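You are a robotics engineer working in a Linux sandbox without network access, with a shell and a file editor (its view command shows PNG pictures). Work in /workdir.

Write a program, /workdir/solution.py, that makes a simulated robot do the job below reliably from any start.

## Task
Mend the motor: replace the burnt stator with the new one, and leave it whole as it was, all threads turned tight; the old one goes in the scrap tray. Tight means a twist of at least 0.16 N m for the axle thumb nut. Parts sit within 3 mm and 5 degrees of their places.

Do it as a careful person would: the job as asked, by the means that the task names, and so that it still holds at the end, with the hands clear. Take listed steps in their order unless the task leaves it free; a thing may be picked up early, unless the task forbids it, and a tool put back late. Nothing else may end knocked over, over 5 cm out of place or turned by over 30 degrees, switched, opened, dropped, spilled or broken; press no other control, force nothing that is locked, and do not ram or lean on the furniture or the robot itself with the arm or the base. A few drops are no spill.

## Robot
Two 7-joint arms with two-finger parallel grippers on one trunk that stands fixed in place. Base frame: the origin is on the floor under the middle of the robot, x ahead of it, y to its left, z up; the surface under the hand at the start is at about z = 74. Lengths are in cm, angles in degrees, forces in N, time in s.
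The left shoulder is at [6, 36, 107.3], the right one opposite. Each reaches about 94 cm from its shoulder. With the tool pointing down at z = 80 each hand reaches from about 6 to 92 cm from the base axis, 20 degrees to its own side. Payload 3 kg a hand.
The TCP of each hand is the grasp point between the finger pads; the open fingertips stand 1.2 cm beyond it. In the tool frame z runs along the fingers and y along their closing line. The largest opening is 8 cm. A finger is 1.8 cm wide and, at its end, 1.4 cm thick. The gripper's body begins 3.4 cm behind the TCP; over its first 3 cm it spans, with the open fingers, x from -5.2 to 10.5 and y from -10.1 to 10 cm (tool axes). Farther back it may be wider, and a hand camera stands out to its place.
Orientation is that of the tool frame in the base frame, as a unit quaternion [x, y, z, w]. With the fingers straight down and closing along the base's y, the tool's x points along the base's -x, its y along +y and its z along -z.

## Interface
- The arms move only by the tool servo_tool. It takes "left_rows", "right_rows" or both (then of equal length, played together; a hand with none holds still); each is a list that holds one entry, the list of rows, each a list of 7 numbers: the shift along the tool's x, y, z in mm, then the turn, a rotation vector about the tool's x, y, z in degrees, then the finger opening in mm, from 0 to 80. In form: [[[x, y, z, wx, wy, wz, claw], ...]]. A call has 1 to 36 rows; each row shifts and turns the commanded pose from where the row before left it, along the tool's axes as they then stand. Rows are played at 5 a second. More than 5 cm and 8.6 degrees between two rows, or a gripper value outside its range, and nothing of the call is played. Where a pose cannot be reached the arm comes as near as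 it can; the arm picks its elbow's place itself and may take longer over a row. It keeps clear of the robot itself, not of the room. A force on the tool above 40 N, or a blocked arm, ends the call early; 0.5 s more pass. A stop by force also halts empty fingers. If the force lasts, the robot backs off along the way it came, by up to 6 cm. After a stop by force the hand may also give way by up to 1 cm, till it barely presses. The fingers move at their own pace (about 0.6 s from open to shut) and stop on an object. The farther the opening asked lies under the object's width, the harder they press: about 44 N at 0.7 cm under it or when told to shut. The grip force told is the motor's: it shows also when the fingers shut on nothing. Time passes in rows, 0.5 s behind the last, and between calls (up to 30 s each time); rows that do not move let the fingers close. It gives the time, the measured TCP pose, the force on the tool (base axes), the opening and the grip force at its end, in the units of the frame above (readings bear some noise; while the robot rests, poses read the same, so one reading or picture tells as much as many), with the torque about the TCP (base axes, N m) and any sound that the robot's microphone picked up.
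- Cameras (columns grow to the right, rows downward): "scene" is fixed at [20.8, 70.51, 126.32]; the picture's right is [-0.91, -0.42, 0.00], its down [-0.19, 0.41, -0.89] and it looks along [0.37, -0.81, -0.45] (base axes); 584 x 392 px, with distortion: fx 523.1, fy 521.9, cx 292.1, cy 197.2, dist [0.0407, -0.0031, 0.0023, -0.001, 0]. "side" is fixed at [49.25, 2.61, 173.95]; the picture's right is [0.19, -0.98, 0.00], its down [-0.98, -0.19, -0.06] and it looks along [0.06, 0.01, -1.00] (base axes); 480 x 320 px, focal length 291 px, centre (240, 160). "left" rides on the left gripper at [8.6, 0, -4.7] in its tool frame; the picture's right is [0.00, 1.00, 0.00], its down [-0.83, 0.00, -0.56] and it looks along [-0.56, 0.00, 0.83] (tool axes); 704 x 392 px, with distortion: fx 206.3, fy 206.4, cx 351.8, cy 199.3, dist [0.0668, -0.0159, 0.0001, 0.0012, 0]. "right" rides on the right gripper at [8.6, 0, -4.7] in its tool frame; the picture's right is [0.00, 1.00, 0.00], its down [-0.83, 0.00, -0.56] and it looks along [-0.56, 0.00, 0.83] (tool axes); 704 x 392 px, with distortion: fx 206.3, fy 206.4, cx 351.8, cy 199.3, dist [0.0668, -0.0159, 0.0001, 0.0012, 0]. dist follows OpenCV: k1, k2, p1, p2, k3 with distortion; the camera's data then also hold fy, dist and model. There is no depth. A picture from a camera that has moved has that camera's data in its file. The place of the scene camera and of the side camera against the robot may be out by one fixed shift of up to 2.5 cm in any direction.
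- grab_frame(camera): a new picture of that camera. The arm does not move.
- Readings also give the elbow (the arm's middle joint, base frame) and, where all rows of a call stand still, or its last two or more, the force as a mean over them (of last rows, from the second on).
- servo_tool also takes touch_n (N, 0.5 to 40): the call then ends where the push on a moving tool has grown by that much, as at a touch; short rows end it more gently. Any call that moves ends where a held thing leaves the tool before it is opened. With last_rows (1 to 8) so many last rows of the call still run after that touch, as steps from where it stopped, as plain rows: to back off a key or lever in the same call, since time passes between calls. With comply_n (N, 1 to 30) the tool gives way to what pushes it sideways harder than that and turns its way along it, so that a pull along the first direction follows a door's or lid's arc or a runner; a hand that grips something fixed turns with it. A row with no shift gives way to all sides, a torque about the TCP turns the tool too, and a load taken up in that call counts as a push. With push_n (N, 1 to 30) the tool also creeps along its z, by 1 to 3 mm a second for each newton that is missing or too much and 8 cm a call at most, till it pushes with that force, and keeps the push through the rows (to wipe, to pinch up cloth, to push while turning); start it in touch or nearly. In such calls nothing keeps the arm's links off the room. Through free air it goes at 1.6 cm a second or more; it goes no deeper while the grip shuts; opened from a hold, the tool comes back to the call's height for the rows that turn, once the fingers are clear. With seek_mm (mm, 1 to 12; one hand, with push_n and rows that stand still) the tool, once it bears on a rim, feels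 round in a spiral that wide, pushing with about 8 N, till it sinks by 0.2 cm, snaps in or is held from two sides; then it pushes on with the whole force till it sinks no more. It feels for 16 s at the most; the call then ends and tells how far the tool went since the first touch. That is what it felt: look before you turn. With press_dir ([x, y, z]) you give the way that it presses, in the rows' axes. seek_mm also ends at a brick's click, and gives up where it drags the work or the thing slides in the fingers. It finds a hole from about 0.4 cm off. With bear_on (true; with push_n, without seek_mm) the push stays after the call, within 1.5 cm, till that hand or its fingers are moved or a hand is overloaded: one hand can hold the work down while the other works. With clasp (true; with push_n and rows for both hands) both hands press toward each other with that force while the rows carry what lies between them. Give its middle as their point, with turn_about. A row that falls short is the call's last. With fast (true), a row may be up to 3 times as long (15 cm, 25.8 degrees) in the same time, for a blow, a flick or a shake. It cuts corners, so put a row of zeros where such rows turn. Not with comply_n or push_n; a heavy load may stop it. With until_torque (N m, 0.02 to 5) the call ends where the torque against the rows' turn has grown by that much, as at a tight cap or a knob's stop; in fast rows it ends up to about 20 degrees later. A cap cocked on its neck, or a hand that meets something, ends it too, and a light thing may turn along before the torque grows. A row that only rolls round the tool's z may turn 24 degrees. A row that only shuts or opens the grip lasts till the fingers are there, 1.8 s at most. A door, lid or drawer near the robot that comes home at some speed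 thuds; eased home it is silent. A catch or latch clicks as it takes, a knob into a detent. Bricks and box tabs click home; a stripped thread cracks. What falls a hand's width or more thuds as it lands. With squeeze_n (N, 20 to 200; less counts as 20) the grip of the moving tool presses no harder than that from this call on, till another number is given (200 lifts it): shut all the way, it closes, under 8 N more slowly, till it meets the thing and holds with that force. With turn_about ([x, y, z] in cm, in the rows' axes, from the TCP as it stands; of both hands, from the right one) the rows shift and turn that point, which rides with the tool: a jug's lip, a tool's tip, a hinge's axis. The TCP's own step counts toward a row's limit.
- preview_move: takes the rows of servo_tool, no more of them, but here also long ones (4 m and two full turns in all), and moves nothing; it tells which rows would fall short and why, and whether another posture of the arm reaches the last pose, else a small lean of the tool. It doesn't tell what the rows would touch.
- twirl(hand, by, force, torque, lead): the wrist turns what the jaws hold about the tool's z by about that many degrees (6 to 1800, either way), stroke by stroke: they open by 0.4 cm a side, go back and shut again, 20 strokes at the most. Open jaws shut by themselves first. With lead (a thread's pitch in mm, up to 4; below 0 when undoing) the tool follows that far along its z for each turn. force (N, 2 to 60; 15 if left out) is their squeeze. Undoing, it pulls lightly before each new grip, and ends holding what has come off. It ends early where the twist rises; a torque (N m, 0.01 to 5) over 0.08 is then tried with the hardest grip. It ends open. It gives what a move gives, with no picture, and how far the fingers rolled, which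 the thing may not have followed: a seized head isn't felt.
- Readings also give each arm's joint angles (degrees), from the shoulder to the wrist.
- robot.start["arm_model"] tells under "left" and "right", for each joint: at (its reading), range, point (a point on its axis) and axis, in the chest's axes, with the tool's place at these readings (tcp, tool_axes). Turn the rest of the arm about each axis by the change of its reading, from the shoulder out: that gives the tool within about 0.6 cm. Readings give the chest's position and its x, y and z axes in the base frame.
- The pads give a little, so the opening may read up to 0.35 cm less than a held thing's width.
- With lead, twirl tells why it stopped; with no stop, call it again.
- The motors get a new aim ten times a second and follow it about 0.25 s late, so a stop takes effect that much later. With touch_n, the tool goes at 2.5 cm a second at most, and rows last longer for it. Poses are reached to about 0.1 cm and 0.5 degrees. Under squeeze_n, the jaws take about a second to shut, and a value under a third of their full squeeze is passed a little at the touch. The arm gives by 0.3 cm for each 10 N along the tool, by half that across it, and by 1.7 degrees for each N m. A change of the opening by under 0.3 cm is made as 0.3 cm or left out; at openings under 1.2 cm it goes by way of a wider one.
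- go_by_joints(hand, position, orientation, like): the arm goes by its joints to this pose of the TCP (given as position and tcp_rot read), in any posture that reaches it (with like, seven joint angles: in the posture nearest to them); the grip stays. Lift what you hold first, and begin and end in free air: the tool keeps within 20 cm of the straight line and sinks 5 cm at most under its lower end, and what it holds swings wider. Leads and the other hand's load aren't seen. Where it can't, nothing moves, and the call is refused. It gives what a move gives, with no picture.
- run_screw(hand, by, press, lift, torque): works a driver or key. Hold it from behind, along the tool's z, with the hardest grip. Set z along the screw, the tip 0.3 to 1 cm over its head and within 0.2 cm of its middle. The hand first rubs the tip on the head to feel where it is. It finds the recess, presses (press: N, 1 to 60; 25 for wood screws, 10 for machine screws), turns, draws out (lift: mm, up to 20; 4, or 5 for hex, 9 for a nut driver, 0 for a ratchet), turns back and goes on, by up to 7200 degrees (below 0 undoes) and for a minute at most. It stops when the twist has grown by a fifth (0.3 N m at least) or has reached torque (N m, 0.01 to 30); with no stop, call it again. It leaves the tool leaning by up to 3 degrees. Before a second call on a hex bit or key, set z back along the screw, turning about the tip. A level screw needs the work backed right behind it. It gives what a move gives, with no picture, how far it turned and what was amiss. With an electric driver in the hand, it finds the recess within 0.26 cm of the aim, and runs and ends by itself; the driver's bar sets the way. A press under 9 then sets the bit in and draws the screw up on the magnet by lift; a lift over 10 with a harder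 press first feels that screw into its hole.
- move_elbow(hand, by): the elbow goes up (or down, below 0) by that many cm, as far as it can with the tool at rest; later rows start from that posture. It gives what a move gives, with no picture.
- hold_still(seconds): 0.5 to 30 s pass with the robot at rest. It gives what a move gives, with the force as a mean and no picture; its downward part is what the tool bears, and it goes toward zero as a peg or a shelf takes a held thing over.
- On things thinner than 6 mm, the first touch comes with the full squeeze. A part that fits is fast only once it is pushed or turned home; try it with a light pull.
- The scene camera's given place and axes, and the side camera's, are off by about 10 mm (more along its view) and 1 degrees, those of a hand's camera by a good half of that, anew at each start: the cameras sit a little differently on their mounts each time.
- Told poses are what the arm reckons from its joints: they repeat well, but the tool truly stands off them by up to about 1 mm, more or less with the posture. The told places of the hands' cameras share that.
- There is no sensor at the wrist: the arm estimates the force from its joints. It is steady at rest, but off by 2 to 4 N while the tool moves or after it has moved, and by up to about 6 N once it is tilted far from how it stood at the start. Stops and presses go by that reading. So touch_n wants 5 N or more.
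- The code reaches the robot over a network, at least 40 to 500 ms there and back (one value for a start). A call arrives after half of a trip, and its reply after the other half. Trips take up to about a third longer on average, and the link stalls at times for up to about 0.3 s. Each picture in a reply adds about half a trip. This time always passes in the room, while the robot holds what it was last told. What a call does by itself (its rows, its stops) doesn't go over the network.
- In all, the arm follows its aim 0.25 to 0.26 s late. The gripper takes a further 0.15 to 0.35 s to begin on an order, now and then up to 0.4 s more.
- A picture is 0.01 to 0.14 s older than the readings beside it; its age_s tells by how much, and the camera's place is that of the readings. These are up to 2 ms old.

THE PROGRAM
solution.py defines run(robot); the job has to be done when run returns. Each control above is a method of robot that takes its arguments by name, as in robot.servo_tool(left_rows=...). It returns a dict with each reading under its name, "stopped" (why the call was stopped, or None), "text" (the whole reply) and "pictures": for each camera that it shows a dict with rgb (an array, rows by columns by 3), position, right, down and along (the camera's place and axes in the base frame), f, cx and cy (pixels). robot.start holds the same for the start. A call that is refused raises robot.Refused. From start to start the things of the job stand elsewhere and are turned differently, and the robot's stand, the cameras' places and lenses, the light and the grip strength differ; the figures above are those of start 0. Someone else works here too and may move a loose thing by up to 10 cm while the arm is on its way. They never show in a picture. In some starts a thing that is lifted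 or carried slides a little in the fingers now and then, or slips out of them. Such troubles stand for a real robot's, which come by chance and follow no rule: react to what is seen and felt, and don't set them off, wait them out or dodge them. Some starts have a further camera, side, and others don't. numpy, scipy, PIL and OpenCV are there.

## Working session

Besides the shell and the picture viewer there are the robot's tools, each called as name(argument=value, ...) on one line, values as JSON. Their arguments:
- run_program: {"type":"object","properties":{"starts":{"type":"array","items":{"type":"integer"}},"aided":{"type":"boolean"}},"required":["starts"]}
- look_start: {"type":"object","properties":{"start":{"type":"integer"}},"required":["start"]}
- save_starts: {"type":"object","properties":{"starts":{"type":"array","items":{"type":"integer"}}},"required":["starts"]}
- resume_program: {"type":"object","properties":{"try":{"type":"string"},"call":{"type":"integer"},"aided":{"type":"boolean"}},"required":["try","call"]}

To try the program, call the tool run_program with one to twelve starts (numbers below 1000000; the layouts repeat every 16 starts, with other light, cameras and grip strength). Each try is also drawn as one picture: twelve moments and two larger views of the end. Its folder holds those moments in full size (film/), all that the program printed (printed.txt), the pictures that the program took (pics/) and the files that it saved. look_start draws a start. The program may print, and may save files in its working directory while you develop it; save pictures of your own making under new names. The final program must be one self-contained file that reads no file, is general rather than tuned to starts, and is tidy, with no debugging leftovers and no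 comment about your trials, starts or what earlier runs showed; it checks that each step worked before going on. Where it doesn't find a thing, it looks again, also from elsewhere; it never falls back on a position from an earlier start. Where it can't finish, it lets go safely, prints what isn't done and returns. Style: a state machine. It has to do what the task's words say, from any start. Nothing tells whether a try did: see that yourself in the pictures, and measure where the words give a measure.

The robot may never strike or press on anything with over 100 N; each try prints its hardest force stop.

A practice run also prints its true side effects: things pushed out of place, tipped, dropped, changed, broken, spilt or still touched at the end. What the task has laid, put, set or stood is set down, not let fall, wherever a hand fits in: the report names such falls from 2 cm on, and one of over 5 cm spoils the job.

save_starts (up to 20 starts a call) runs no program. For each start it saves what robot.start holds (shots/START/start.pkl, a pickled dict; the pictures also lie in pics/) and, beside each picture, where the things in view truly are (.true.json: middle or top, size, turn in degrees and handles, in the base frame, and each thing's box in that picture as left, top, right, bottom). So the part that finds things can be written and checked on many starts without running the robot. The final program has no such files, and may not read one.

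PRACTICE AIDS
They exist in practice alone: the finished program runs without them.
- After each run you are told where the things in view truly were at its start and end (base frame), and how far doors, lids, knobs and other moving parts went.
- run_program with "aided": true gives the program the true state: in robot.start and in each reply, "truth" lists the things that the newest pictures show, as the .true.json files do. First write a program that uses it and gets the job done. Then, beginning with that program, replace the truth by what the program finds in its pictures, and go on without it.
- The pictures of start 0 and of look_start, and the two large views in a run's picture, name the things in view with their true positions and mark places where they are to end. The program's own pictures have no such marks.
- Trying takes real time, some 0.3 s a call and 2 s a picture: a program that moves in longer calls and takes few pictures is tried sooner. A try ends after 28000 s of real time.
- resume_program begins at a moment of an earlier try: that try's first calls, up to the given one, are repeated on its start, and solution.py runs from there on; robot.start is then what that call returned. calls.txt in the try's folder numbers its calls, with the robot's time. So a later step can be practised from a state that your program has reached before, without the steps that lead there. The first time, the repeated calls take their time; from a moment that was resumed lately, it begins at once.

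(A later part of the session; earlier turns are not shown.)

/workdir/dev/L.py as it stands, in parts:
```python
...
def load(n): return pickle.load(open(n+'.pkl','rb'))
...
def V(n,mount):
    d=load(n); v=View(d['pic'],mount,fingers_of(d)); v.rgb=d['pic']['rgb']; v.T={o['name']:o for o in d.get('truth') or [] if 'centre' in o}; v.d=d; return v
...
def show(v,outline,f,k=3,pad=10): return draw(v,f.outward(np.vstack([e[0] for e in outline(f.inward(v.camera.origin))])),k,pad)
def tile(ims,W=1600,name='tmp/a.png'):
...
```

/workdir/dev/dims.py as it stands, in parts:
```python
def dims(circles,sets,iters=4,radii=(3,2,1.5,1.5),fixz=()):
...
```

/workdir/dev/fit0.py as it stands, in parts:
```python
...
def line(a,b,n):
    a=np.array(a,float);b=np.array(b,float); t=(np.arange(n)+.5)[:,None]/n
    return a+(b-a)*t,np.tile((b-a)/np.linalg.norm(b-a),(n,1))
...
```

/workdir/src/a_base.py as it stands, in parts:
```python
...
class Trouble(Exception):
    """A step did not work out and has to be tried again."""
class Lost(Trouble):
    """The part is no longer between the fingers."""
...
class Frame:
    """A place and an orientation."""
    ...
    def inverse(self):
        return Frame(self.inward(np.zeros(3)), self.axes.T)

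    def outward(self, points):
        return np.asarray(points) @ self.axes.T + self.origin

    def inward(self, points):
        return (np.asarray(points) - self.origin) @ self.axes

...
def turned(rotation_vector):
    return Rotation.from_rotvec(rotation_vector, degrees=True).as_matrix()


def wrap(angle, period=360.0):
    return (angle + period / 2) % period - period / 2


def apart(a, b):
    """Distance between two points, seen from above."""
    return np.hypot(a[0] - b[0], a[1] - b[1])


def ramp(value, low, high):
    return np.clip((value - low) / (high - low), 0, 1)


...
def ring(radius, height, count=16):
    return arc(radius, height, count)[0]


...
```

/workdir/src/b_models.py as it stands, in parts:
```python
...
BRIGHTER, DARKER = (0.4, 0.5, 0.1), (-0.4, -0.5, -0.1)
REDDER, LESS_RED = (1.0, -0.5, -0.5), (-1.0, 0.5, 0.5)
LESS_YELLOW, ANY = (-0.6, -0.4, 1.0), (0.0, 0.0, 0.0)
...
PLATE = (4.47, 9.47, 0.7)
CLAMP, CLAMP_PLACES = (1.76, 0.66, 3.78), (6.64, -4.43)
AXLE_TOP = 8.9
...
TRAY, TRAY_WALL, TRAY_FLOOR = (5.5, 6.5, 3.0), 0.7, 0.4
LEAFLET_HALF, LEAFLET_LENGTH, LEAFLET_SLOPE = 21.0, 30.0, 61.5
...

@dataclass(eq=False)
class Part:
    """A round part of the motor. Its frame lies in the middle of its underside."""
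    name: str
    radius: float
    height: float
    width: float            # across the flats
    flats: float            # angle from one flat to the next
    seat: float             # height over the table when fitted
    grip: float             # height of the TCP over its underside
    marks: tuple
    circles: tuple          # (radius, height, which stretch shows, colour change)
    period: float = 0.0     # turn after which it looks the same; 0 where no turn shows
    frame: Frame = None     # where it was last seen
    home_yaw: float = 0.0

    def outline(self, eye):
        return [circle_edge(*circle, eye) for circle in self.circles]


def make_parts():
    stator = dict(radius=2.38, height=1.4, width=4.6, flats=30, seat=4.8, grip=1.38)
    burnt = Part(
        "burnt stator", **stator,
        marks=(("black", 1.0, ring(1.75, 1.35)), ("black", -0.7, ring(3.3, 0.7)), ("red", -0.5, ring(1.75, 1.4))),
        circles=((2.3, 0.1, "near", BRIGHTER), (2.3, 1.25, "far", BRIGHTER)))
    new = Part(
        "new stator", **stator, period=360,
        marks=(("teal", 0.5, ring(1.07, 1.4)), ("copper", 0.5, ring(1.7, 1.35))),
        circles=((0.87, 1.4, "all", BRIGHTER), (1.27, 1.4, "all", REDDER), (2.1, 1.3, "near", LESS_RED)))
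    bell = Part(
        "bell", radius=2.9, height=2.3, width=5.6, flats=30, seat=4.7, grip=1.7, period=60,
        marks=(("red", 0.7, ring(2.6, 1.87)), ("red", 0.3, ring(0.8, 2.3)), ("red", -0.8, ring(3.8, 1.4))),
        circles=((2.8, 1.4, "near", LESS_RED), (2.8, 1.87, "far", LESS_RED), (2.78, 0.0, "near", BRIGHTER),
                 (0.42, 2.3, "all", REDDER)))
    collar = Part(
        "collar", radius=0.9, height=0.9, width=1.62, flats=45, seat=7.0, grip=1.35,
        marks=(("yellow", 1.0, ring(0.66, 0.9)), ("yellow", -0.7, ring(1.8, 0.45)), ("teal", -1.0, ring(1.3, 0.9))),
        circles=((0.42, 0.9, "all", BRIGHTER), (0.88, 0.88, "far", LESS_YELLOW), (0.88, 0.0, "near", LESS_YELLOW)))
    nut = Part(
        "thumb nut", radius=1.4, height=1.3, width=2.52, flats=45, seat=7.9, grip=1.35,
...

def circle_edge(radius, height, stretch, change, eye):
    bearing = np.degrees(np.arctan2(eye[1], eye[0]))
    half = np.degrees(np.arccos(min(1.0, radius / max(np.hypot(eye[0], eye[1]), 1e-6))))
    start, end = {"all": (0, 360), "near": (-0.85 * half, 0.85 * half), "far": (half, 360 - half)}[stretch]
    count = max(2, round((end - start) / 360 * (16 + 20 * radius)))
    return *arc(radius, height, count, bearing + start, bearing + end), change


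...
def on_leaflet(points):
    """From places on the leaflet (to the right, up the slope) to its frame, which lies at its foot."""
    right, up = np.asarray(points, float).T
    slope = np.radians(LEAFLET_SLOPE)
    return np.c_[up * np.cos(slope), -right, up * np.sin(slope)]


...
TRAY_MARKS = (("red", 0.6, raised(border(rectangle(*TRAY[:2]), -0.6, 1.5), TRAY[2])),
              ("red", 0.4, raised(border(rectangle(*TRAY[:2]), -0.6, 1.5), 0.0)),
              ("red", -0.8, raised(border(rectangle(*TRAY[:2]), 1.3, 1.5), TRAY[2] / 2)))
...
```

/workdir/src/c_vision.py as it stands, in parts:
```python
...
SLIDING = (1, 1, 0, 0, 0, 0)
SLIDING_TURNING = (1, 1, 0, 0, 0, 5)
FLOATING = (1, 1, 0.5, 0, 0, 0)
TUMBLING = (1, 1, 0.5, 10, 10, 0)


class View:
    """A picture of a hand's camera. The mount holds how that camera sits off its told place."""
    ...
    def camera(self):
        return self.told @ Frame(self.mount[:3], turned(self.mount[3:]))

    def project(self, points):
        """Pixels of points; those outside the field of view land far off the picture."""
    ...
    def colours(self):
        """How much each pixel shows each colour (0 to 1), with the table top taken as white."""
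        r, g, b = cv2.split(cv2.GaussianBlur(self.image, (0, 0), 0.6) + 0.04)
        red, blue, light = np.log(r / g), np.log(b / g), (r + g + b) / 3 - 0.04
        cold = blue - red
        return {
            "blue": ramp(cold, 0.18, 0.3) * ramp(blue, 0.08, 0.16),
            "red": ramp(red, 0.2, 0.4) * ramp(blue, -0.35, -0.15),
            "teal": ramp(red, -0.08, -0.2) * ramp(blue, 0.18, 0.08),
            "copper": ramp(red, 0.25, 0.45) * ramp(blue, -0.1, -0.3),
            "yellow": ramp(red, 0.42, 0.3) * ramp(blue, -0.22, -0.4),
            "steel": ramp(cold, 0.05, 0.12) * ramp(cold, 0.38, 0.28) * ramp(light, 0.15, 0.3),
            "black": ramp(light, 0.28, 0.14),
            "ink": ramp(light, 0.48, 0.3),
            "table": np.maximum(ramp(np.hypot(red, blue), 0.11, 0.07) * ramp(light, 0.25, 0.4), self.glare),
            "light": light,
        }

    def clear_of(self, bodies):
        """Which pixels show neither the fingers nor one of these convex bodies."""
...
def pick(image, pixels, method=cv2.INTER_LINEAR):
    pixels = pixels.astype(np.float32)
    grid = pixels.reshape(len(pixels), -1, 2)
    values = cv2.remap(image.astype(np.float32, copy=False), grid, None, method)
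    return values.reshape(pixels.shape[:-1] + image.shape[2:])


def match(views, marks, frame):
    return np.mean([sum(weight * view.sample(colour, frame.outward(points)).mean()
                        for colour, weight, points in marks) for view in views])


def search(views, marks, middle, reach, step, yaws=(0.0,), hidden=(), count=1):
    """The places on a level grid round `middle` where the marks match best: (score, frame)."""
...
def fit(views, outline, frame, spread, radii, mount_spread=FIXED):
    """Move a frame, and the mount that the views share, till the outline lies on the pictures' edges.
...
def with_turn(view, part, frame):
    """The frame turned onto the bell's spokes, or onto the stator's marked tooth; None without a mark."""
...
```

View /workdir/tmp/a.png

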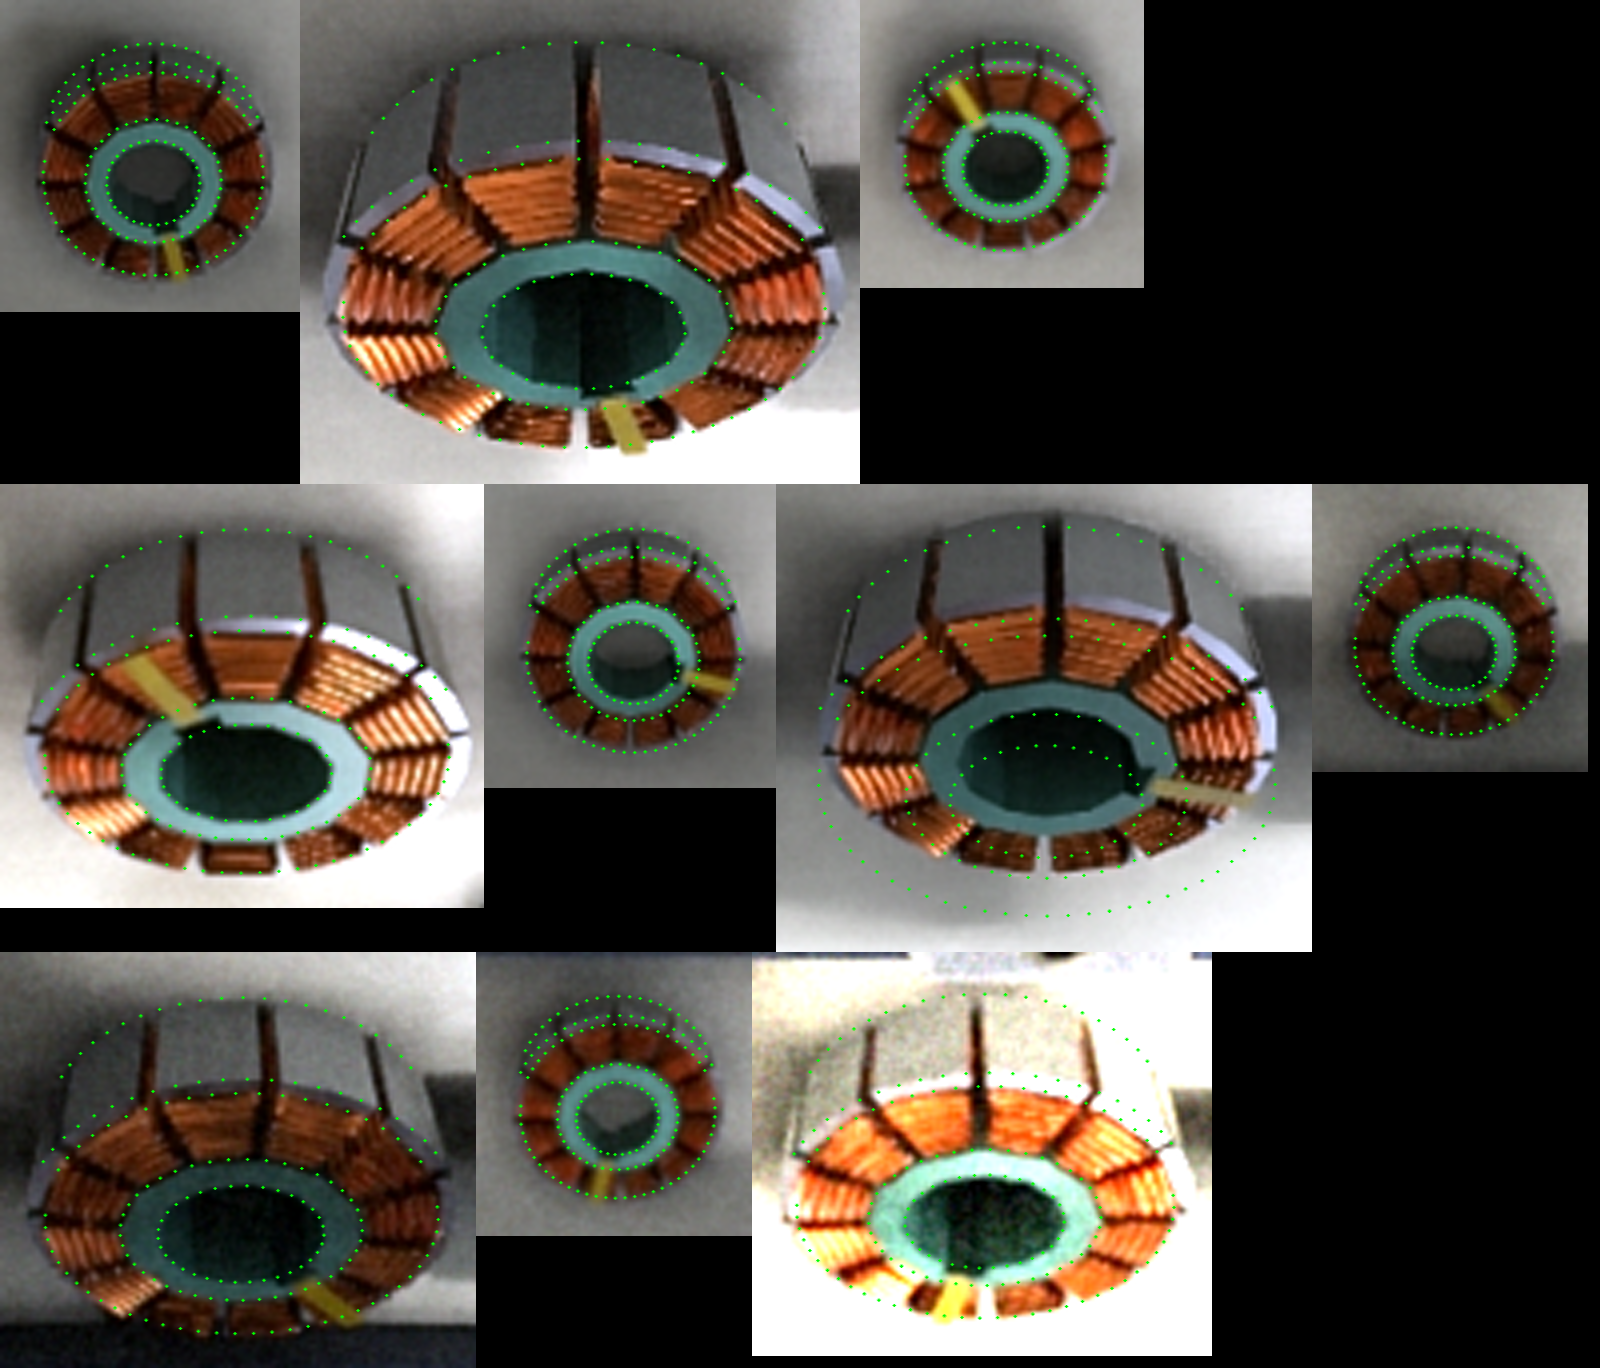

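```bash
cd /workdir && cat > dev/t5.py <<'E'
exec(open('dev/L.py').read()); exec(open('dev/dims.py').read())
x=pickle.load(open('tmp/x1.pkl','rb')); m=np.array([x['tx'],x['ty'],x['tz'],*np.degrees([x['rx'],x['ry'],x['rz']])])
vv=[V('runs/002_start0/'+n,m) for n in ['a0','m1','m2','m3','m4','m5']]
st,q=fit(vv,motor_outline,Frame.at(65.56,-1,74,0),SLIDING_TURNING,(3,2,1.5),MOUNT_SPREAD); print(st.origin,st.yaw,q,m)
pickle.dump(m,open('tmp/m0.pkl','wb'))
burnt,new,bell,collar,nut=make_parts(); ims=[]
N={'bell':'motor bell','collar':'brass collar','thumb nut':'axle thumb nut','burnt stator':'burnt stator'}
def S(part,names,z=None):
    vs=[V('runs/'+n,m) for n in names]; t=[v.T[N[part.name]] for v in vs if N[part.name] in v.T][0]
    z=t['foot_top_z'][0] if z is None else z
    (sc,f),=search(vs[:1],part.marks,np.array([*t['centre'][:2],z]),3,.1); f,q=fit(vs,part.outline,f,SLIDING,(4,2,1.5)); print(part.name,names[0],round(sc,2),f.origin-[*t['centre'][:2],z],round(q,2),z,with_turn(vs[0],part,f).yaw)
    return vs,f
def go(part,extra,sets,k=4,fixz=()):
    C,F=dims(part.circles+extra,sets,fixz=fixz); ol=lambda eye:[circle_edge(*c,eye) for c in C]
    ims.extend(show(v,ol,f,k) for (vs,_),f in zip(sets,F) for v in vs[:2])
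go(bell,((2.4,1.87,'far',REDDER),(2.4,1.87,'near',REDDER),(1.08,2.3,'near',DARKER)),[S(bell,['005_start0/bell_t1']),S(bell,['005_start0/bell_held2'],84.3),S(bell,['005_start0/bell_on','005_start0/collar_held2'])],3,fixz=(3,))
go(collar,(),[S(collar,['005_start0/collar_t1','005_start0/collar_t2','005_start0/bell_t1']),S(collar,['005_start0/collar_held2'],84.65)],7,fixz=(0,))
go(nut,(),[S(nut,['005_start0/nut_t1','005_start0/bell_t1','004_start0/nut_table']) ,S(nut,['005_start0/nut_held2'],84.65),S(nut,['002_start0/m%d'%k for k in(2,3,4,5)])],5,fixz=(0,))
go(burnt,(),[S(burnt,['004_start0/st_tray','004_start0/axle1','004_start0/axle3']),S(burnt,['004_start0/st_held'])],3)
tile(ims)
E
python3 dev/t5.py
```

```text
[65.574 -0.995 74.   ] 0.7909937181952867 0.8220064724919094 [-0.135 -0.824  0.061  0.394  0.183 -1.005]
bell 005_start0/bell_t1 1.0 [-0.012  0.018  0.   ] 0.85 74.0 -29.82833790996241
bell 005_start0/bell_held2 0.68 [0.087 0.146 0.   ] 0.31 84.3 -28.283856553175294
bell 005_start0/bell_on 0.95 [0.1   0.011 0.   ] 0.71 78.8 29.178155044629204
  r 2.804 z 1.467 near sd 0.008 0.014 inl 0.99 w 0.99
  r 2.717 z 2.004 far sd 0.006 0.007 inl 0.89 w 0.95
  r 2.817 z 0.062 near sd 0.013 0.021 inl 0.54 w 0.51
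  r 0.372 z 2.300 all sd 0.005 0.112 inl 0.61 w 0.71
  r 2.305 z 2.033 far sd 0.010 0.014 inl 0.64 w 0.59
  r 2.272 z 1.996 near sd 0.009 0.012 inl 0.89 w 0.83
  r 1.137 z 2.295 near sd 0.010 0.010 inl 0.97 w 0.98
collar 005_start0/collar_t1 1.0 [-0.114 -0.104  0.   ] 0.49 74.0 0.0
collar 005_start0/collar_held2 0.72 [-0.068  0.026  0.   ] 0.89 84.65 0.0
  r 0.411 z 0.900 all sd 0.003 0.112 inl 0.59 w 0.67
  r 0.879 z 0.867 far sd 0.006 0.009 inl 0.58 w 0.70
  r 0.880 z 0.045 near sd 0.011 0.016 inl 0.59 w 0.66
thumb nut 005_start0/nut_t1 1.0 [-0.031  0.05   0.   ] 0.41 74.0 0.0
thumb nut 005_start0/nut_held2 0.96 [0.274 0.056 0.   ] 0.79 84.65 0.0
thumb nut 002_start0/m2 0.86 [0.069 0.004 0.   ] 0.76 81.9 0.0
  r 0.418 z 1.300 all sd 0.003 0.112 inl 0.74 w 0.85
  r 1.365 z 1.302 all sd 0.003 0.003 inl 0.67 w 0.79
  r 1.382 z 0.303 near sd 0.010 0.011 inl 0.69 w 0.80
burnt stator 004_start0/st_tray 0.86 [ 0.52  -0.161  0.   ] 0.41 74.0 0.0
burnt stator 004_start0/st_held 0.86 [-0.128 -0.005  0.   ] 0.71 84.7 0.0
  r 2.386 z 0.093 near sd 0.016 0.029 inl 0.45 w 0.59
  r 2.282 z 1.249 far sd 0.013 0.015 inl 0.41 w 0.67
```

View /workdir/tmp/a.png

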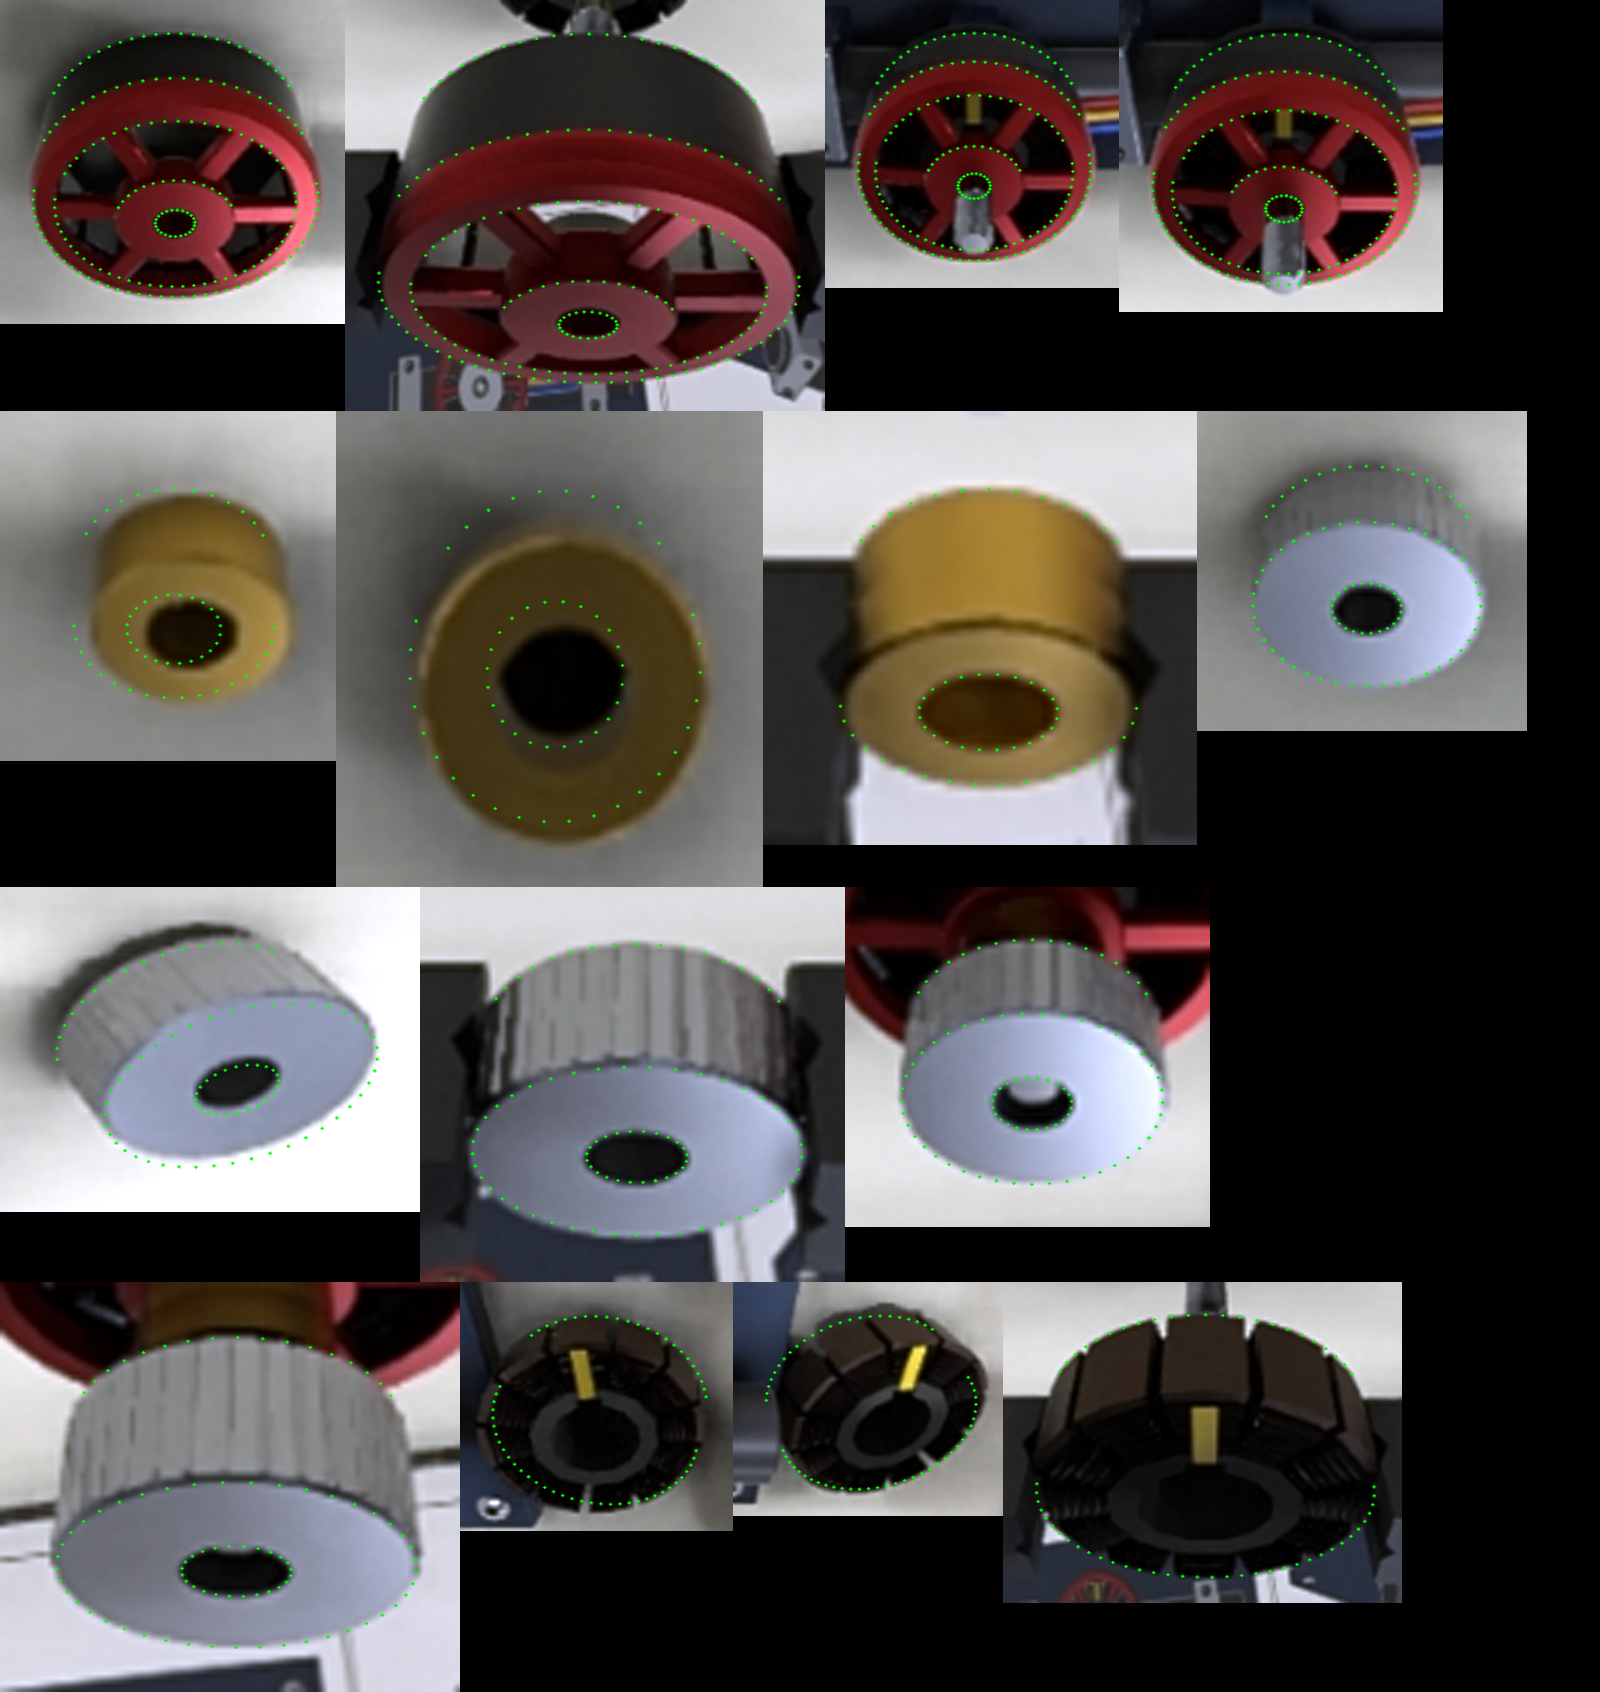

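```bash
cd /workdir && grep -E "^trial|nut touch" runs/005_start0/printed.txt | cut -c1-110 && grep -iE "twirl|rose|rolled" runs/00[67]_start0/printed.txt | cut -c1-420 | tail -5; grep -E "^do|^pull|^eng" runs/006_start0/printed.txt | cut -c1-150 | head -8
```

```text
trial (0, 0, 0) t 236.2 p [65.55, -1.0, 80.19] e [0.05 0.   0.29] yaw -0.1 tilt [0. 0.] F [-0.8, 1.4, 4.8] M [
trial (0.1, 0, 0) t 241.3 p [65.62, -1.0, 81.28] e [0. 0. 0.] yaw -0.1 tilt [-0.11  0.  ] F [1.5, -1.2, 2.1] M
trial (0, 0.1, 0) t 247.6 p [65.53, -0.97, 80.2] e [0. 0. 0.] yaw -0.0 tilt [0. 0.] F [1.0, -0.5, 1.4] M [-0.1
trial (0.2, 0, 0) t 252.2 p [65.71, -0.9, 81.38] e [0. 0. 0.] yaw -0.1 tilt [-0.11  0.  ] F [-0.4, -0.6, 1.2] 
trial (0, 0, 3) t 258.4 p [65.51, -1.02, 80.22] e [ 0.01 -0.02  0.32] yaw 3.3 tilt [0.45 0.24] F [1.0, 0.1, 6.
trial (0, 0, 6) t 264.6 p [65.51, -0.97, 80.22] e [0.01 0.03 0.32] yaw 6.0 tilt [0.56 0.26] F [1.9, 0.5, 6.3] 
trial (0, 0, 12) t 271.2 p [65.45, -0.99, 81.0] e [0. 0. 0.] yaw 12.1 tilt [0.33 0.15] F [1.9, -0.1, 1.0] M [-
trial (0, 0, 25) t 278.1 p [65.48, -1.02, 81.03] e [0. 0. 0.] yaw 25.0 tilt [-0.17 -0.27] F [1.5, 0.1, 2.0] M 
trial (0, 0, 0) t 285.1 p [65.54, -1.0, 80.21] e [0. 0. 0.] yaw 0.2 tilt [0.11 0.  ] F [-0.3, 0.8, 0.7] M [-0.
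trial (0.3, 0, 0) t 323.6 p [65.85, -1.01, 83.39] e [0. 0. 0.] yaw 0.2 tilt [0.11 0.  ] F [0.5, 0.1, 1.4] M [-
trial (0.2, 0, 0) t 328.0 p [65.63, -1.06, 83.4] e [0. 0. 0.] yaw -0.3 tilt [ 0.11 -0.  ] F [0.6, -0.9, 2.4] M
trial (0, 0.2, 0) t 332.5 p [65.53, -0.79, 83.39] e [0. 0. 0.] yaw 0.2 tilt [0.11 0.  ] F [0.9, -0.5, 0.7] M [
trial (0.1, 0, 0) t 336.9 p [65.58, -0.97, 83.4] e [0. 0. 0.] yaw -0.1 tilt [-0.34  0.11] F [0.6, 2.1, 0.6] M 
trial (0, 0, 0) t 341.4 p [65.45, -1.0, 83.34] e [0. 0. 0.] yaw -0.1 tilt [-0.34  0.11] F [0.6, 0.4, 0.3] M [-
trial (0.3, 0, 0) t 362.7 p [65.83, -1.0, 83.21] e [0.03 0.   0.01] yaw -0.1 tilt [ 0.46 -0.23] F [1.2, 0.2, 0
trial (0.2, 0, 0) t 368.2 p [65.75, -1.0, 83.23] e [0.05 0.   0.03] yaw -0.1 tilt [ 0.46 -0.23] F [1.7, -0.7, 
trial (0, 0.2, 0) t 373.7 p [65.61, -0.9, 84.21] e [0. 0. 0.] yaw -0.2 tilt [ 0.46 -0.23] F [3.0, -1.9, 2.5] M
trial (0.1, 0, 0) t 379.3 p [65.63, -0.99, 83.3] e [0.03 0.01 0.1 ] yaw 0.3 tilt [-0.23 -0.  ] F [4.6, -0.5, 1
trial (0, 0, 0) t 384.1 p [65.43, -0.86, 84.34] e [0. 0. 0.] yaw 0.3 tilt [-0.34 -0.  ] F [0.6, 0.7, 2.1] M [-
nut touch t 408.6 p [65.54, -1.06, 83.94] e [0. 0. 0.] yaw 109.7 tilt [0.13 0.19] F [1.0, 0.0, 2.0] M [-0.16, 
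runs/007_start0/printed.txt:['chest axes: [[1.0, 0.0, 0.0], [0.0, 1.0, 0.0], [0.0, 0.0, 1.0]]', 'fingers rolled: 2.0', 'strokes: 2', 'stopped: the twist at the wrist rose to the torque asked for']
runs/007_start0/printed.txt:twirl 0.3 t 334.3 p [65.5, -1.03, 83.13] e [0. 0. 0.] yaw 61.1 tilt [0. 0.] F [1.0, -0.4, 1.3] M [-0.05, 0.09, -0.04] gap 4.2 0.1 J7 -22.7 the twist at the wrist rose to the torque asked for ['fingers rolled: 70.0', 'strokes: 2']
runs/007_start0/printed.txt:['chest axes: [[1.0, 0.0, 0.0], [0.0, 1.0, 0.0], [0.0, 0.0, 1.0]]', 'fingers rolled: 70.0', 'strokes: 2', 'stopped: the twist at the wrist rose to the torque asked for']
runs/007_start0/printed.txt:twirl 0.45 t 348.4 p [65.55, -0.99, 83.27] e [0. 0. 0.] yaw -70.3 tilt [-0.25  0.04] F [1.2, 2.0, -0.2] M [-0.07, -0.06, -0.14] gap 4.16 0.0 J7 95.0  ['fingers rolled: 170.0', 'strokes: 2']
runs/007_start0/printed.txt:['chest position: [-0.01, 0.0, 107.29]', 'chest axes: [[1.0, 0.0, 0.0], [0.0, 1.0, 0.0], [0.0, 0.0, 1.0]]', 'fingers rolled: 170.0', 'strokes: 2']
```

```bash
cd /workdir && python3 - <<'E'
p='src/b_models.py'; s=open(p).read()
a=s.index("@dataclass(eq=False)"); b=s.index("def circle_edge")
s=s[:a]+'''@dataclass(eq=False)
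class Part:
    """A round part of the motor. Its frame lies in the middle of its underside."""
    name: str
    radius: float
    height: float
    width: float            # across the flats
    flats: float            # angle from one flat to the next
    seat: float             # height over the table when fitted
    entry: float            # height over the seat at which its bore has to be in line
    grip: float             # height of the TCP over its underside
    marks: tuple
    circles: tuple          # (radius, height, which stretch shows, colour change)
    period: float = 0.0     # turn after which it looks the same; 0 where no turn shows
    home_yaw: float = 0.0   # its turn when fitted
    frame: Frame = None     # where it was last seen

    def outline(self, eye):
        return [circle_edge(*circle, eye) for circle in self.circles]


def make_parts():
    stator = dict(radius=2.38, height=1.4, width=4.6, flats=30, seat=4.8, entry=1.2, grip=1.4)
    burnt = Part(
        "burnt stator", **stator,
        marks=(("black", 1.0, ring(1.75, 1.35)), ("black", -0.7, ring(3.3, 0.7)), ("red", -0.5, ring(1.75, 1.4))),
        circles=((2.35, 0.05, "near", BRIGHTER), (2.28, 1.25, "far", BRIGHTER)))
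    new = Part(
        "new stator", **stator, period=360,
        marks=(("teal", 0.5, ring(1.13, 1.36)), ("copper", 0.5, ring(1.75, 1.33))),
        circles=((0.923, 1.364, "all", BRIGHTER), (1.344, 1.35, "all", REDDER),
                 (2.19, 1.21, "near", LESS_RED), (2.173, 1.318, "far", LESS_RED)))
    bell = Part(
        "bell", radius=2.9, height=2.3, width=5.6, flats=30, seat=4.75, entry=3.0, grip=1.7, period=60,
        marks=(("red", 0.7, ring(2.5, 2.0)), ("red", 0.3, ring(0.8, 2.3)), ("red", -0.8, ring(3.8, 1.4))),
        circles=((2.804, 1.42, "near", LESS_RED), (2.717, 1.96, "far", LESS_RED), (2.28, 1.96, "near", REDDER),
                 (1.137, 2.25, "near", DARKER), (0.38, 2.25, "all", REDDER)))
    collar = Part(
        "collar", radius=0.9, height=0.9, width=1.62, flats=45, seat=7.0, entry=2.0, grip=1.4,
        marks=(("yellow", 1.0, ring(0.66, 0.9)), ("yellow", -0.7, ring(1.8, 0.45)), ("teal", -1.0, ring(1.3, 0.9))),
        circles=((0.41, 0.9, "all", BRIGHTER), (0.88, 0.87, "far", LESS_YELLOW), (0.88, 0.04, "near", LESS_YELLOW)))
    nut = Part(
        "thumb nut", radius=1.4, height=1.3, width=2.52, flats=45, seat=7.9, entry=1.0, grip=1.4,
        marks=(("steel", 0.6, ring(0.9, 1.3)), ("black", 0.4, ring(0.2, 1.3, 6)), ("black", -0.5, ring(0.9, 1.3)),
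               ("steel", -0.3, ring(2.4, 0.65))),
        circles=((0.418, 1.3, "all", BRIGHTER), (1.365, 1.3, "all", ANY), (1.382, 0.3, "near", ANY)))
    return burnt, new, bell, collar, nut


'''+s[b:]
open(p,'w').write(s)
p='src/c_vision.py'; s=open(p).read()
s=s.replace('ramp(blue, -0.22, -0.4)','ramp(blue, -0.15, -0.33)')
s=s.replace('''TUMBLING = (1, 1, 0.5, 10, 10, 0)
''','''TUMBLING = (1, 1, 0.5, 10, 10, 0)
ON_AXLE = (0.03, 0.03, 0.5, 0, 0, 0)
''')
open(p,'w').write(s)
E
cat > src/d_arm.py <<'E'
# ---------------------------------------------------------------- the arms

DOWN = Frame((0, 0, 0), np.diag([-1.0, 1.0, -1.0]))
UP = np.array([0, 0, 1.0, 0, 0])
FINGERTIP = 1.27
WRIST_BACK, WRIST_SIDE, ARM_LENGTH = 20.7, 8.8, 71.9
# Boxes in the tool frame, as (x, y, z) spans; a finger's y counts from the face of its pad.
FINGER = (((-0.9, 0.9), (0.0, 1.45), (-0.9, FINGERTIP)), ((-0.9, 0.9), (0.3, 2.0), (-1.6, -0.9)),
          ((-0.9, 0.9), (0.8, 2.7), (-3.4, -1.6)))
HAND = (((-2.0, 2.0), (-9.7, 9.7), (-5.8, -3.35)), ((-3.0, 3.0), (-10.2, 10.2), (-10.0, -5.8)),
        ((-5.2, -2.5), (-1.9, 1.9), (-9.0, -4.4)), ((8.2, 10.3), (-1.6, 1.6), (-5.8, -4.8)),
        ((6.8, 11.2), (-1.6, 1.6), (-9.0, -5.8)), ((-4.4, 4.4), (-10.0, 10.0), (-15.0, -11.0)))


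def tool_frame(pose):
    return Frame.at(*pose) @ DOWN


def skin(boxes):
    """Points all over the faces of boxes."""
    points = []
    for spans in boxes:
        axes = [np.linspace(low, high, int(np.ceil((high - low) / 0.8)) + 1) for low, high in spans]
        grid = np.stack(np.meshgrid(*axes, indexing="ij"), axis=-1).reshape(-1, 3)
        points.append(grid[(np.isclose(grid, grid.min(axis=0)) | np.isclose(grid, grid.max(axis=0))).any(axis=1)])
    return np.vstack(points)


FINGER_SKIN, HAND_SKIN = skin(FINGER), skin(HAND)


def finger_skins(opening):
    return [(FINGER_SKIN + (0, opening / 2, 0)) * (1, side, 1) for side in (1, -1)]


class Arm:
    """One arm with its hand and camera. It keeps track of the pose that the rows have commanded."""

    def __init__(self, robot, side):
        self.robot, self.side = robot, side
        self.outwards = 1 if side == "left" else -1
        self.reading = robot.start
        model = robot.start["arm_model"][side]
        self.shoulder = np.add(robot.start["chest position"], model["point"][1])
        self.roll_range = model["range"][6]
        self.roll_sense = np.sign(model["axis"][6][2])
        self.aim = self.tool
        self.pose = np.array([*self.aim.origin, (self.aim @ DOWN).yaw, 0.0])
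        self.roll_zero = self.read("joint angles")[6] - self.roll_sense * (self.pose[3] - self.bearing(self.pose))
        self.opening = min(self.gap, 8.0)
        self.mount = np.zeros(6)
        self.calibrated = False
        self.held = None        # the frame of the part in the hand, in the tool frame

    def read(self, name):
        return self.reading[f"{self.side}_{name}"]

    @property
    def tool(self):
        return Frame(self.read("position"), Rotation.from_quat(self.read("tcp_rot")).as_matrix())

    @property
    def gap(self):
        return self.read("finger_gap")

    def bearing(self, place):
        return np.degrees(np.arctan2(place[1] - self.shoulder[1], place[0] - self.shoulder[0]))

    def roll_at(self, pose):
        return self.roll_zero + self.roll_sense * (pose[3] - self.bearing(pose))

    def reaches(self, pose, margin=1.0):
        tool = tool_frame(pose)
        along = tool.axes[:, 2]
        out = tool.origin - WRIST_BACK * along - self.shoulder
        across = out - (out @ along) * along
        stretch = np.linalg.norm(out - WRIST_SIDE * across / np.linalg.norm(across))
        low, high = self.roll_range
        return 25 < stretch < ARM_LENGTH - margin and low + 12 < self.roll_at(pose) < high - 12

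    def look(self):
        picture = self.robot.grab_frame(camera=self.side)["pictures"][self.side]
        return View(picture, self.mount, [self.tool.outward(points) for points in finger_skins(self.gap)])

    def rows_through(self, poses):
        rows = []
        for pose in poses:
            step = self.aim.inverse() @ tool_frame(pose)
            shift = np.round(step.origin * 10, 1)
            turn = np.round(Rotation.from_matrix(step.axes).as_rotvec(degrees=True), 1)
            if abs(turn[2]) > 8.2:
                turn[:2] = 0
            self.aim = self.aim @ Frame(shift / 10, turned(turn))
            self.pose = np.array(pose, float)
            rows.append([*shift.tolist(), *turn.tolist(), 10.0 * self.opening])
        return rows

    def rows_to(self, pose, step=3.5):
        change = np.asarray(pose, float) - self.pose
        count = int(max(np.linalg.norm(change[:3]) / step, np.linalg.norm(change[3:]) / 7.5) + 0.999) or 1
        return self.rows_through([self.pose + change * k / count for k in range(1, count + 1)])

    def rows_round(self, pivot, turn, rise=0.0):
        """Rows that roll the upright hand about a vertical line."""
        count = int(np.ceil(abs(turn) / 22.5))
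        start, arm = self.pose, self.pose[:2] - pivot[:2]
        return self.rows_through([
            (*(pivot[:2] + turned((0, 0, turn * share))[:2, :2] @ arm), start[2] + rise * share,
             start[3] + turn * share, 0.0) for share in np.arange(1, count + 1) / count])

    def rows_grip(self, opening):
        self.opening = float(np.clip(opening, 0, 8))
        return self.rows_rest(1)

    def rows_rest(self, count):
        return [[0.0] * 6 + [10.0 * self.opening]] * count

    def send(self, rows, bearing=False, **options):
        """Play rows; False if they were stopped. `bearing`: the hand ends in touch with something fixed."""
        for first in range(0, len(rows), 36):
            self.reading = self.robot.servo_tool(**{f"{self.side}_rows": [rows[first:first + 36]]}, **options)
            if self.reading["stopped"]:
                self.take_reading_as_aim()
                if "left the tool" in self.reading["stopped"]:
                    raise Lost("it slipped from the fingers")
                return False
        if not bearing:
            error = self.aim.inverse() @ self.tool
            if np.linalg.norm(error.origin) > 0.6:
                self.take_reading_as_aim()
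                raise Trouble("the arm fell short of its pose")
            self.aim = self.aim @ Frame(error.origin / 2, turned(Rotation.from_matrix(error.axes).as_rotvec(True) / 2))
        return True

    def take_reading_as_aim(self):
        self.aim = self.tool
        yaw, lean, _ = Rotation.from_matrix((self.aim @ DOWN).axes).as_euler("ZYX", degrees=True)
        about = self.bearing(self.aim.origin) + self.roll_sense * (self.read("joint angles")[6] - self.roll_zero)
        self.pose = np.array([*self.aim.origin, about + wrap(yaw - about), lean])

    def move(self, pose, step=3.5):
        if not self.send(self.rows_to(pose, step) + self.rows_rest(1)):
            raise Trouble("the hand met something on its way")

    def settle(self, pose):
        """Go to a pose as exactly as the arm can."""
        for _ in range(4):
            self.move(pose, 1.0)
            if apart(self.tool.origin, pose) < 0.035:
                return

    def feel(self, pose, force, step=0.4, bearing=False):
        """Go slowly to a pose; False if the hand is held up twice on the way."""
        return any(self.send(self.rows_to(pose, step), bearing, touch_n=force) for _ in range(2))

    def grip(self, opening, bearing=False):
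        self.send(self.rows_grip(opening), bearing)

    def twirl(self, **options):
        self.reading = self.robot.twirl(hand=self.side, **options)
        self.take_reading_as_aim()
        self.opening = min(self.gap, 8.0)
        return self.reading["stopped"] or ""


E
cat > src/e_scene.py <<'E'
# ---------------------------------------------------------------- the bench

class Solid:
    """A block, given by its middle and half sizes; with `rounding`, its upright edges are rounded."""

    def __init__(self, frame, middle, half, rounding=0.0):
        self.frame = frame @ Frame.at(*middle)
        self.half, self.rounding = np.array(half, float), rounding
        self.top = self.frame.origin[2] + np.abs(self.frame.axes[2]) @ self.half

    @classmethod
    def cylinder(cls, frame, radius, low, high):
        return cls(frame, (0, 0, (low + high) / 2), (radius, radius, (high - low) / 2), radius)

    def distance(self, points):
        over = np.abs(self.frame.inward(points)) - self.half
        flat = over[:, :2] + self.rounding
        side = np.hypot(*np.maximum(flat, 0).T) + np.minimum(flat.max(axis=1), 0) - self.rounding
        return np.hypot(np.maximum(side, 0), np.maximum(over[:, 2], 0)) + np.minimum(np.maximum(side, over[:, 2]), 0)


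class Bench:
    """Where the things on the table are, and how much room they leave."""

    def __init__(self):
        self.stand = self.tray = self.leaflet = None
        self.parts = make_parts()
        self.overviews = []

    @property
    def table(self):
        return self.stand.origin[2]

    def on_axle(self, height, yaw=0.0):
        return Frame.at(*self.stand.origin[:2], self.table + height, yaw)

    def is_on_axle(self, part):
        return part.frame is not None and apart(part.frame.origin, self.stand.origin) < 0.5

    def in_tray(self, place, margin=0.0):
        return (np.abs(self.tray.inward(place)[:2]) < np.array(TRAY[:2]) - margin).all()

    def floor(self, place):
        """The height of the level surface under a place."""
        if (np.abs(self.stand.inward(place)[:2]) < PLATE[:2]).all():
            return self.table + PLATE[2]
        return self.table + (TRAY_FLOOR if self.in_tray(place) else 0.0)

    def hidden(self):
        """The leaflet, whose pictures must not be taken for parts."""
        if self.leaflet is None:
            return []
        face = list(product(np.linspace(-LEAFLET_HALF, LEAFLET_HALF, 22), np.linspace(0.8, LEAFLET_LENGTH, 16)))
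        return [self.leaflet.outward(on_leaflet(face))]

    def solids(self, but=None):
        stand, (x, y, z), wall = self.stand, TRAY, TRAY_WALL / 2
        solids = [Solid(stand, (0, 0, PLATE[2] / 2), (*PLATE[:2], PLATE[2] / 2)),
                  Solid(stand, (0, 1.6, 2.0), (1.3, 7.8, 2.0)),
                  *(Solid(stand, (0, place, CLAMP[2] / 2), (*CLAMP[:2], CLAMP[2] / 2)) for place in CLAMP_PLACES),
                  Solid.cylinder(stand, 2.5, 3.6, 4.8), Solid.cylinder(stand, 0.9, 4.8, 6.0),
                  Solid.cylinder(stand, 0.45, 6.0, AXLE_TOP)]
        for side in (1, -1):
            solids += [Solid(self.tray, (side * (x - wall), 0, z / 2), (wall, y, z / 2)),
                       Solid(self.tray, (0, side * (y - wall), z / 2), (x, wall, z / 2))]
        if self.leaflet is not None:
            board = self.leaflet @ Frame.at(0, 0, 0, 0, 90 - LEAFLET_SLOPE)
            solids.append(Solid(board, (6, 0, LEAFLET_LENGTH / 2), (6.2, LEAFLET_HALF + 0.3, LEAFLET_LENGTH / 2)))
        return solids + [Solid.cylinder(part.frame, part.radius, 0, part.height)
                         for part in self.parts if part is not but and part.frame is not None]

    def room(self, solids, pose, opening, load=np.zeros((0, 3))):
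        """How far the hand and its load keep from the solids, up to 3 cm. Floors under the fingers do not count."""
        tool = tool_frame(pose)
        body = tool.outward(HAND_SKIN)
        points = np.vstack([body, tool.outward(np.vstack([*finger_skins(opening), load]))])
        lowest = points[len(body):, 2].min()
        room = min(3.0, body[:, 2].min() - self.table)
        for solid in solids:
            near = points if solid.top > lowest - 0.02 or lowest > self.table + 3.5 else body
            near = near[near[:, 2] < solid.top + room]
            if len(near):
                room = min(room, solid.distance(near).min())
        return room

    def is_bare_table(self, places, radius):
        """For each place, whether the overviews show nothing but table top round it."""
        points = places[:, None] + np.vstack([ring(radius, 0), ring(radius / 2, 0, 8)])
        shown = [pick(view.colours["table"] * view.clear_of(self.hidden()), view.project(points))
                 for view in self.overviews]
        return (np.max(shown, axis=0) > 0.5).mean(axis=1) > 0.9

    def confirm(self, part, views, guess, spread):
        """Lay a part's outline on the pictures near a guess: (how sure, its frame), or (0, None)."""
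        frame, share = fit(views, part.outline, guess, spread, (7, 4, 2.5, 1.5))
        colour = match(views, part.marks, frame)
        frame = with_turn(views[0], part, frame) if share > 0.4 and colour > 0.45 else None
        return (0.0, None) if frame is None else (share + colour, frame)

    def spot(self, part, views, middle, reach):
        """The frame of a part that lies flat, or sits on the axle, within reach of a place; else None."""
        yaw = 0.0 if part.frame is None else part.frame.yaw
        guesses = []
        for floor in self.table + np.array([0.0, TRAY_FLOOR, PLATE[2]]):
            for score, frame in search(views, part.marks, np.array([*middle[:2], floor]), reach, 0.2, (yaw,),
                                       self.hidden(), 3):
                if score > 0.35 and abs(self.floor(frame.origin) - floor) < 0.05:
                    guesses.append((frame, SLIDING))
        if apart(middle, self.stand.origin) < reach:
            heights = [self.on_axle(height, yaw) for height in np.arange(part.seat, AXLE_TOP + 0.1, 0.1)]
            guesses.append((max(heights, key=lambda frame: match(views, part.marks, frame)), ON_AXLE))
        results = [self.confirm(part, views, *guess) for guess in guesses]
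        return max(results, key=lambda result: result[0], default=(0.0, None))[1]

    def spot_tray(self, views, middle, reach):
        """Look for the tray near a place, and keep its frame if it is there."""
        (score, guess), = search(views, TRAY_MARKS, np.array([*middle[:2], self.table]), reach, 0.5,
                                 range(-90, 90, 5), self.hidden())
        frame, share = fit(views, tray_outline, guess, SLIDING_TURNING, (10, 6, 3))
        if score > 0.4:
            self.tray = frame if share > 0.3 else guess
        return score > 0.4


E
```

```text
(no output)
```

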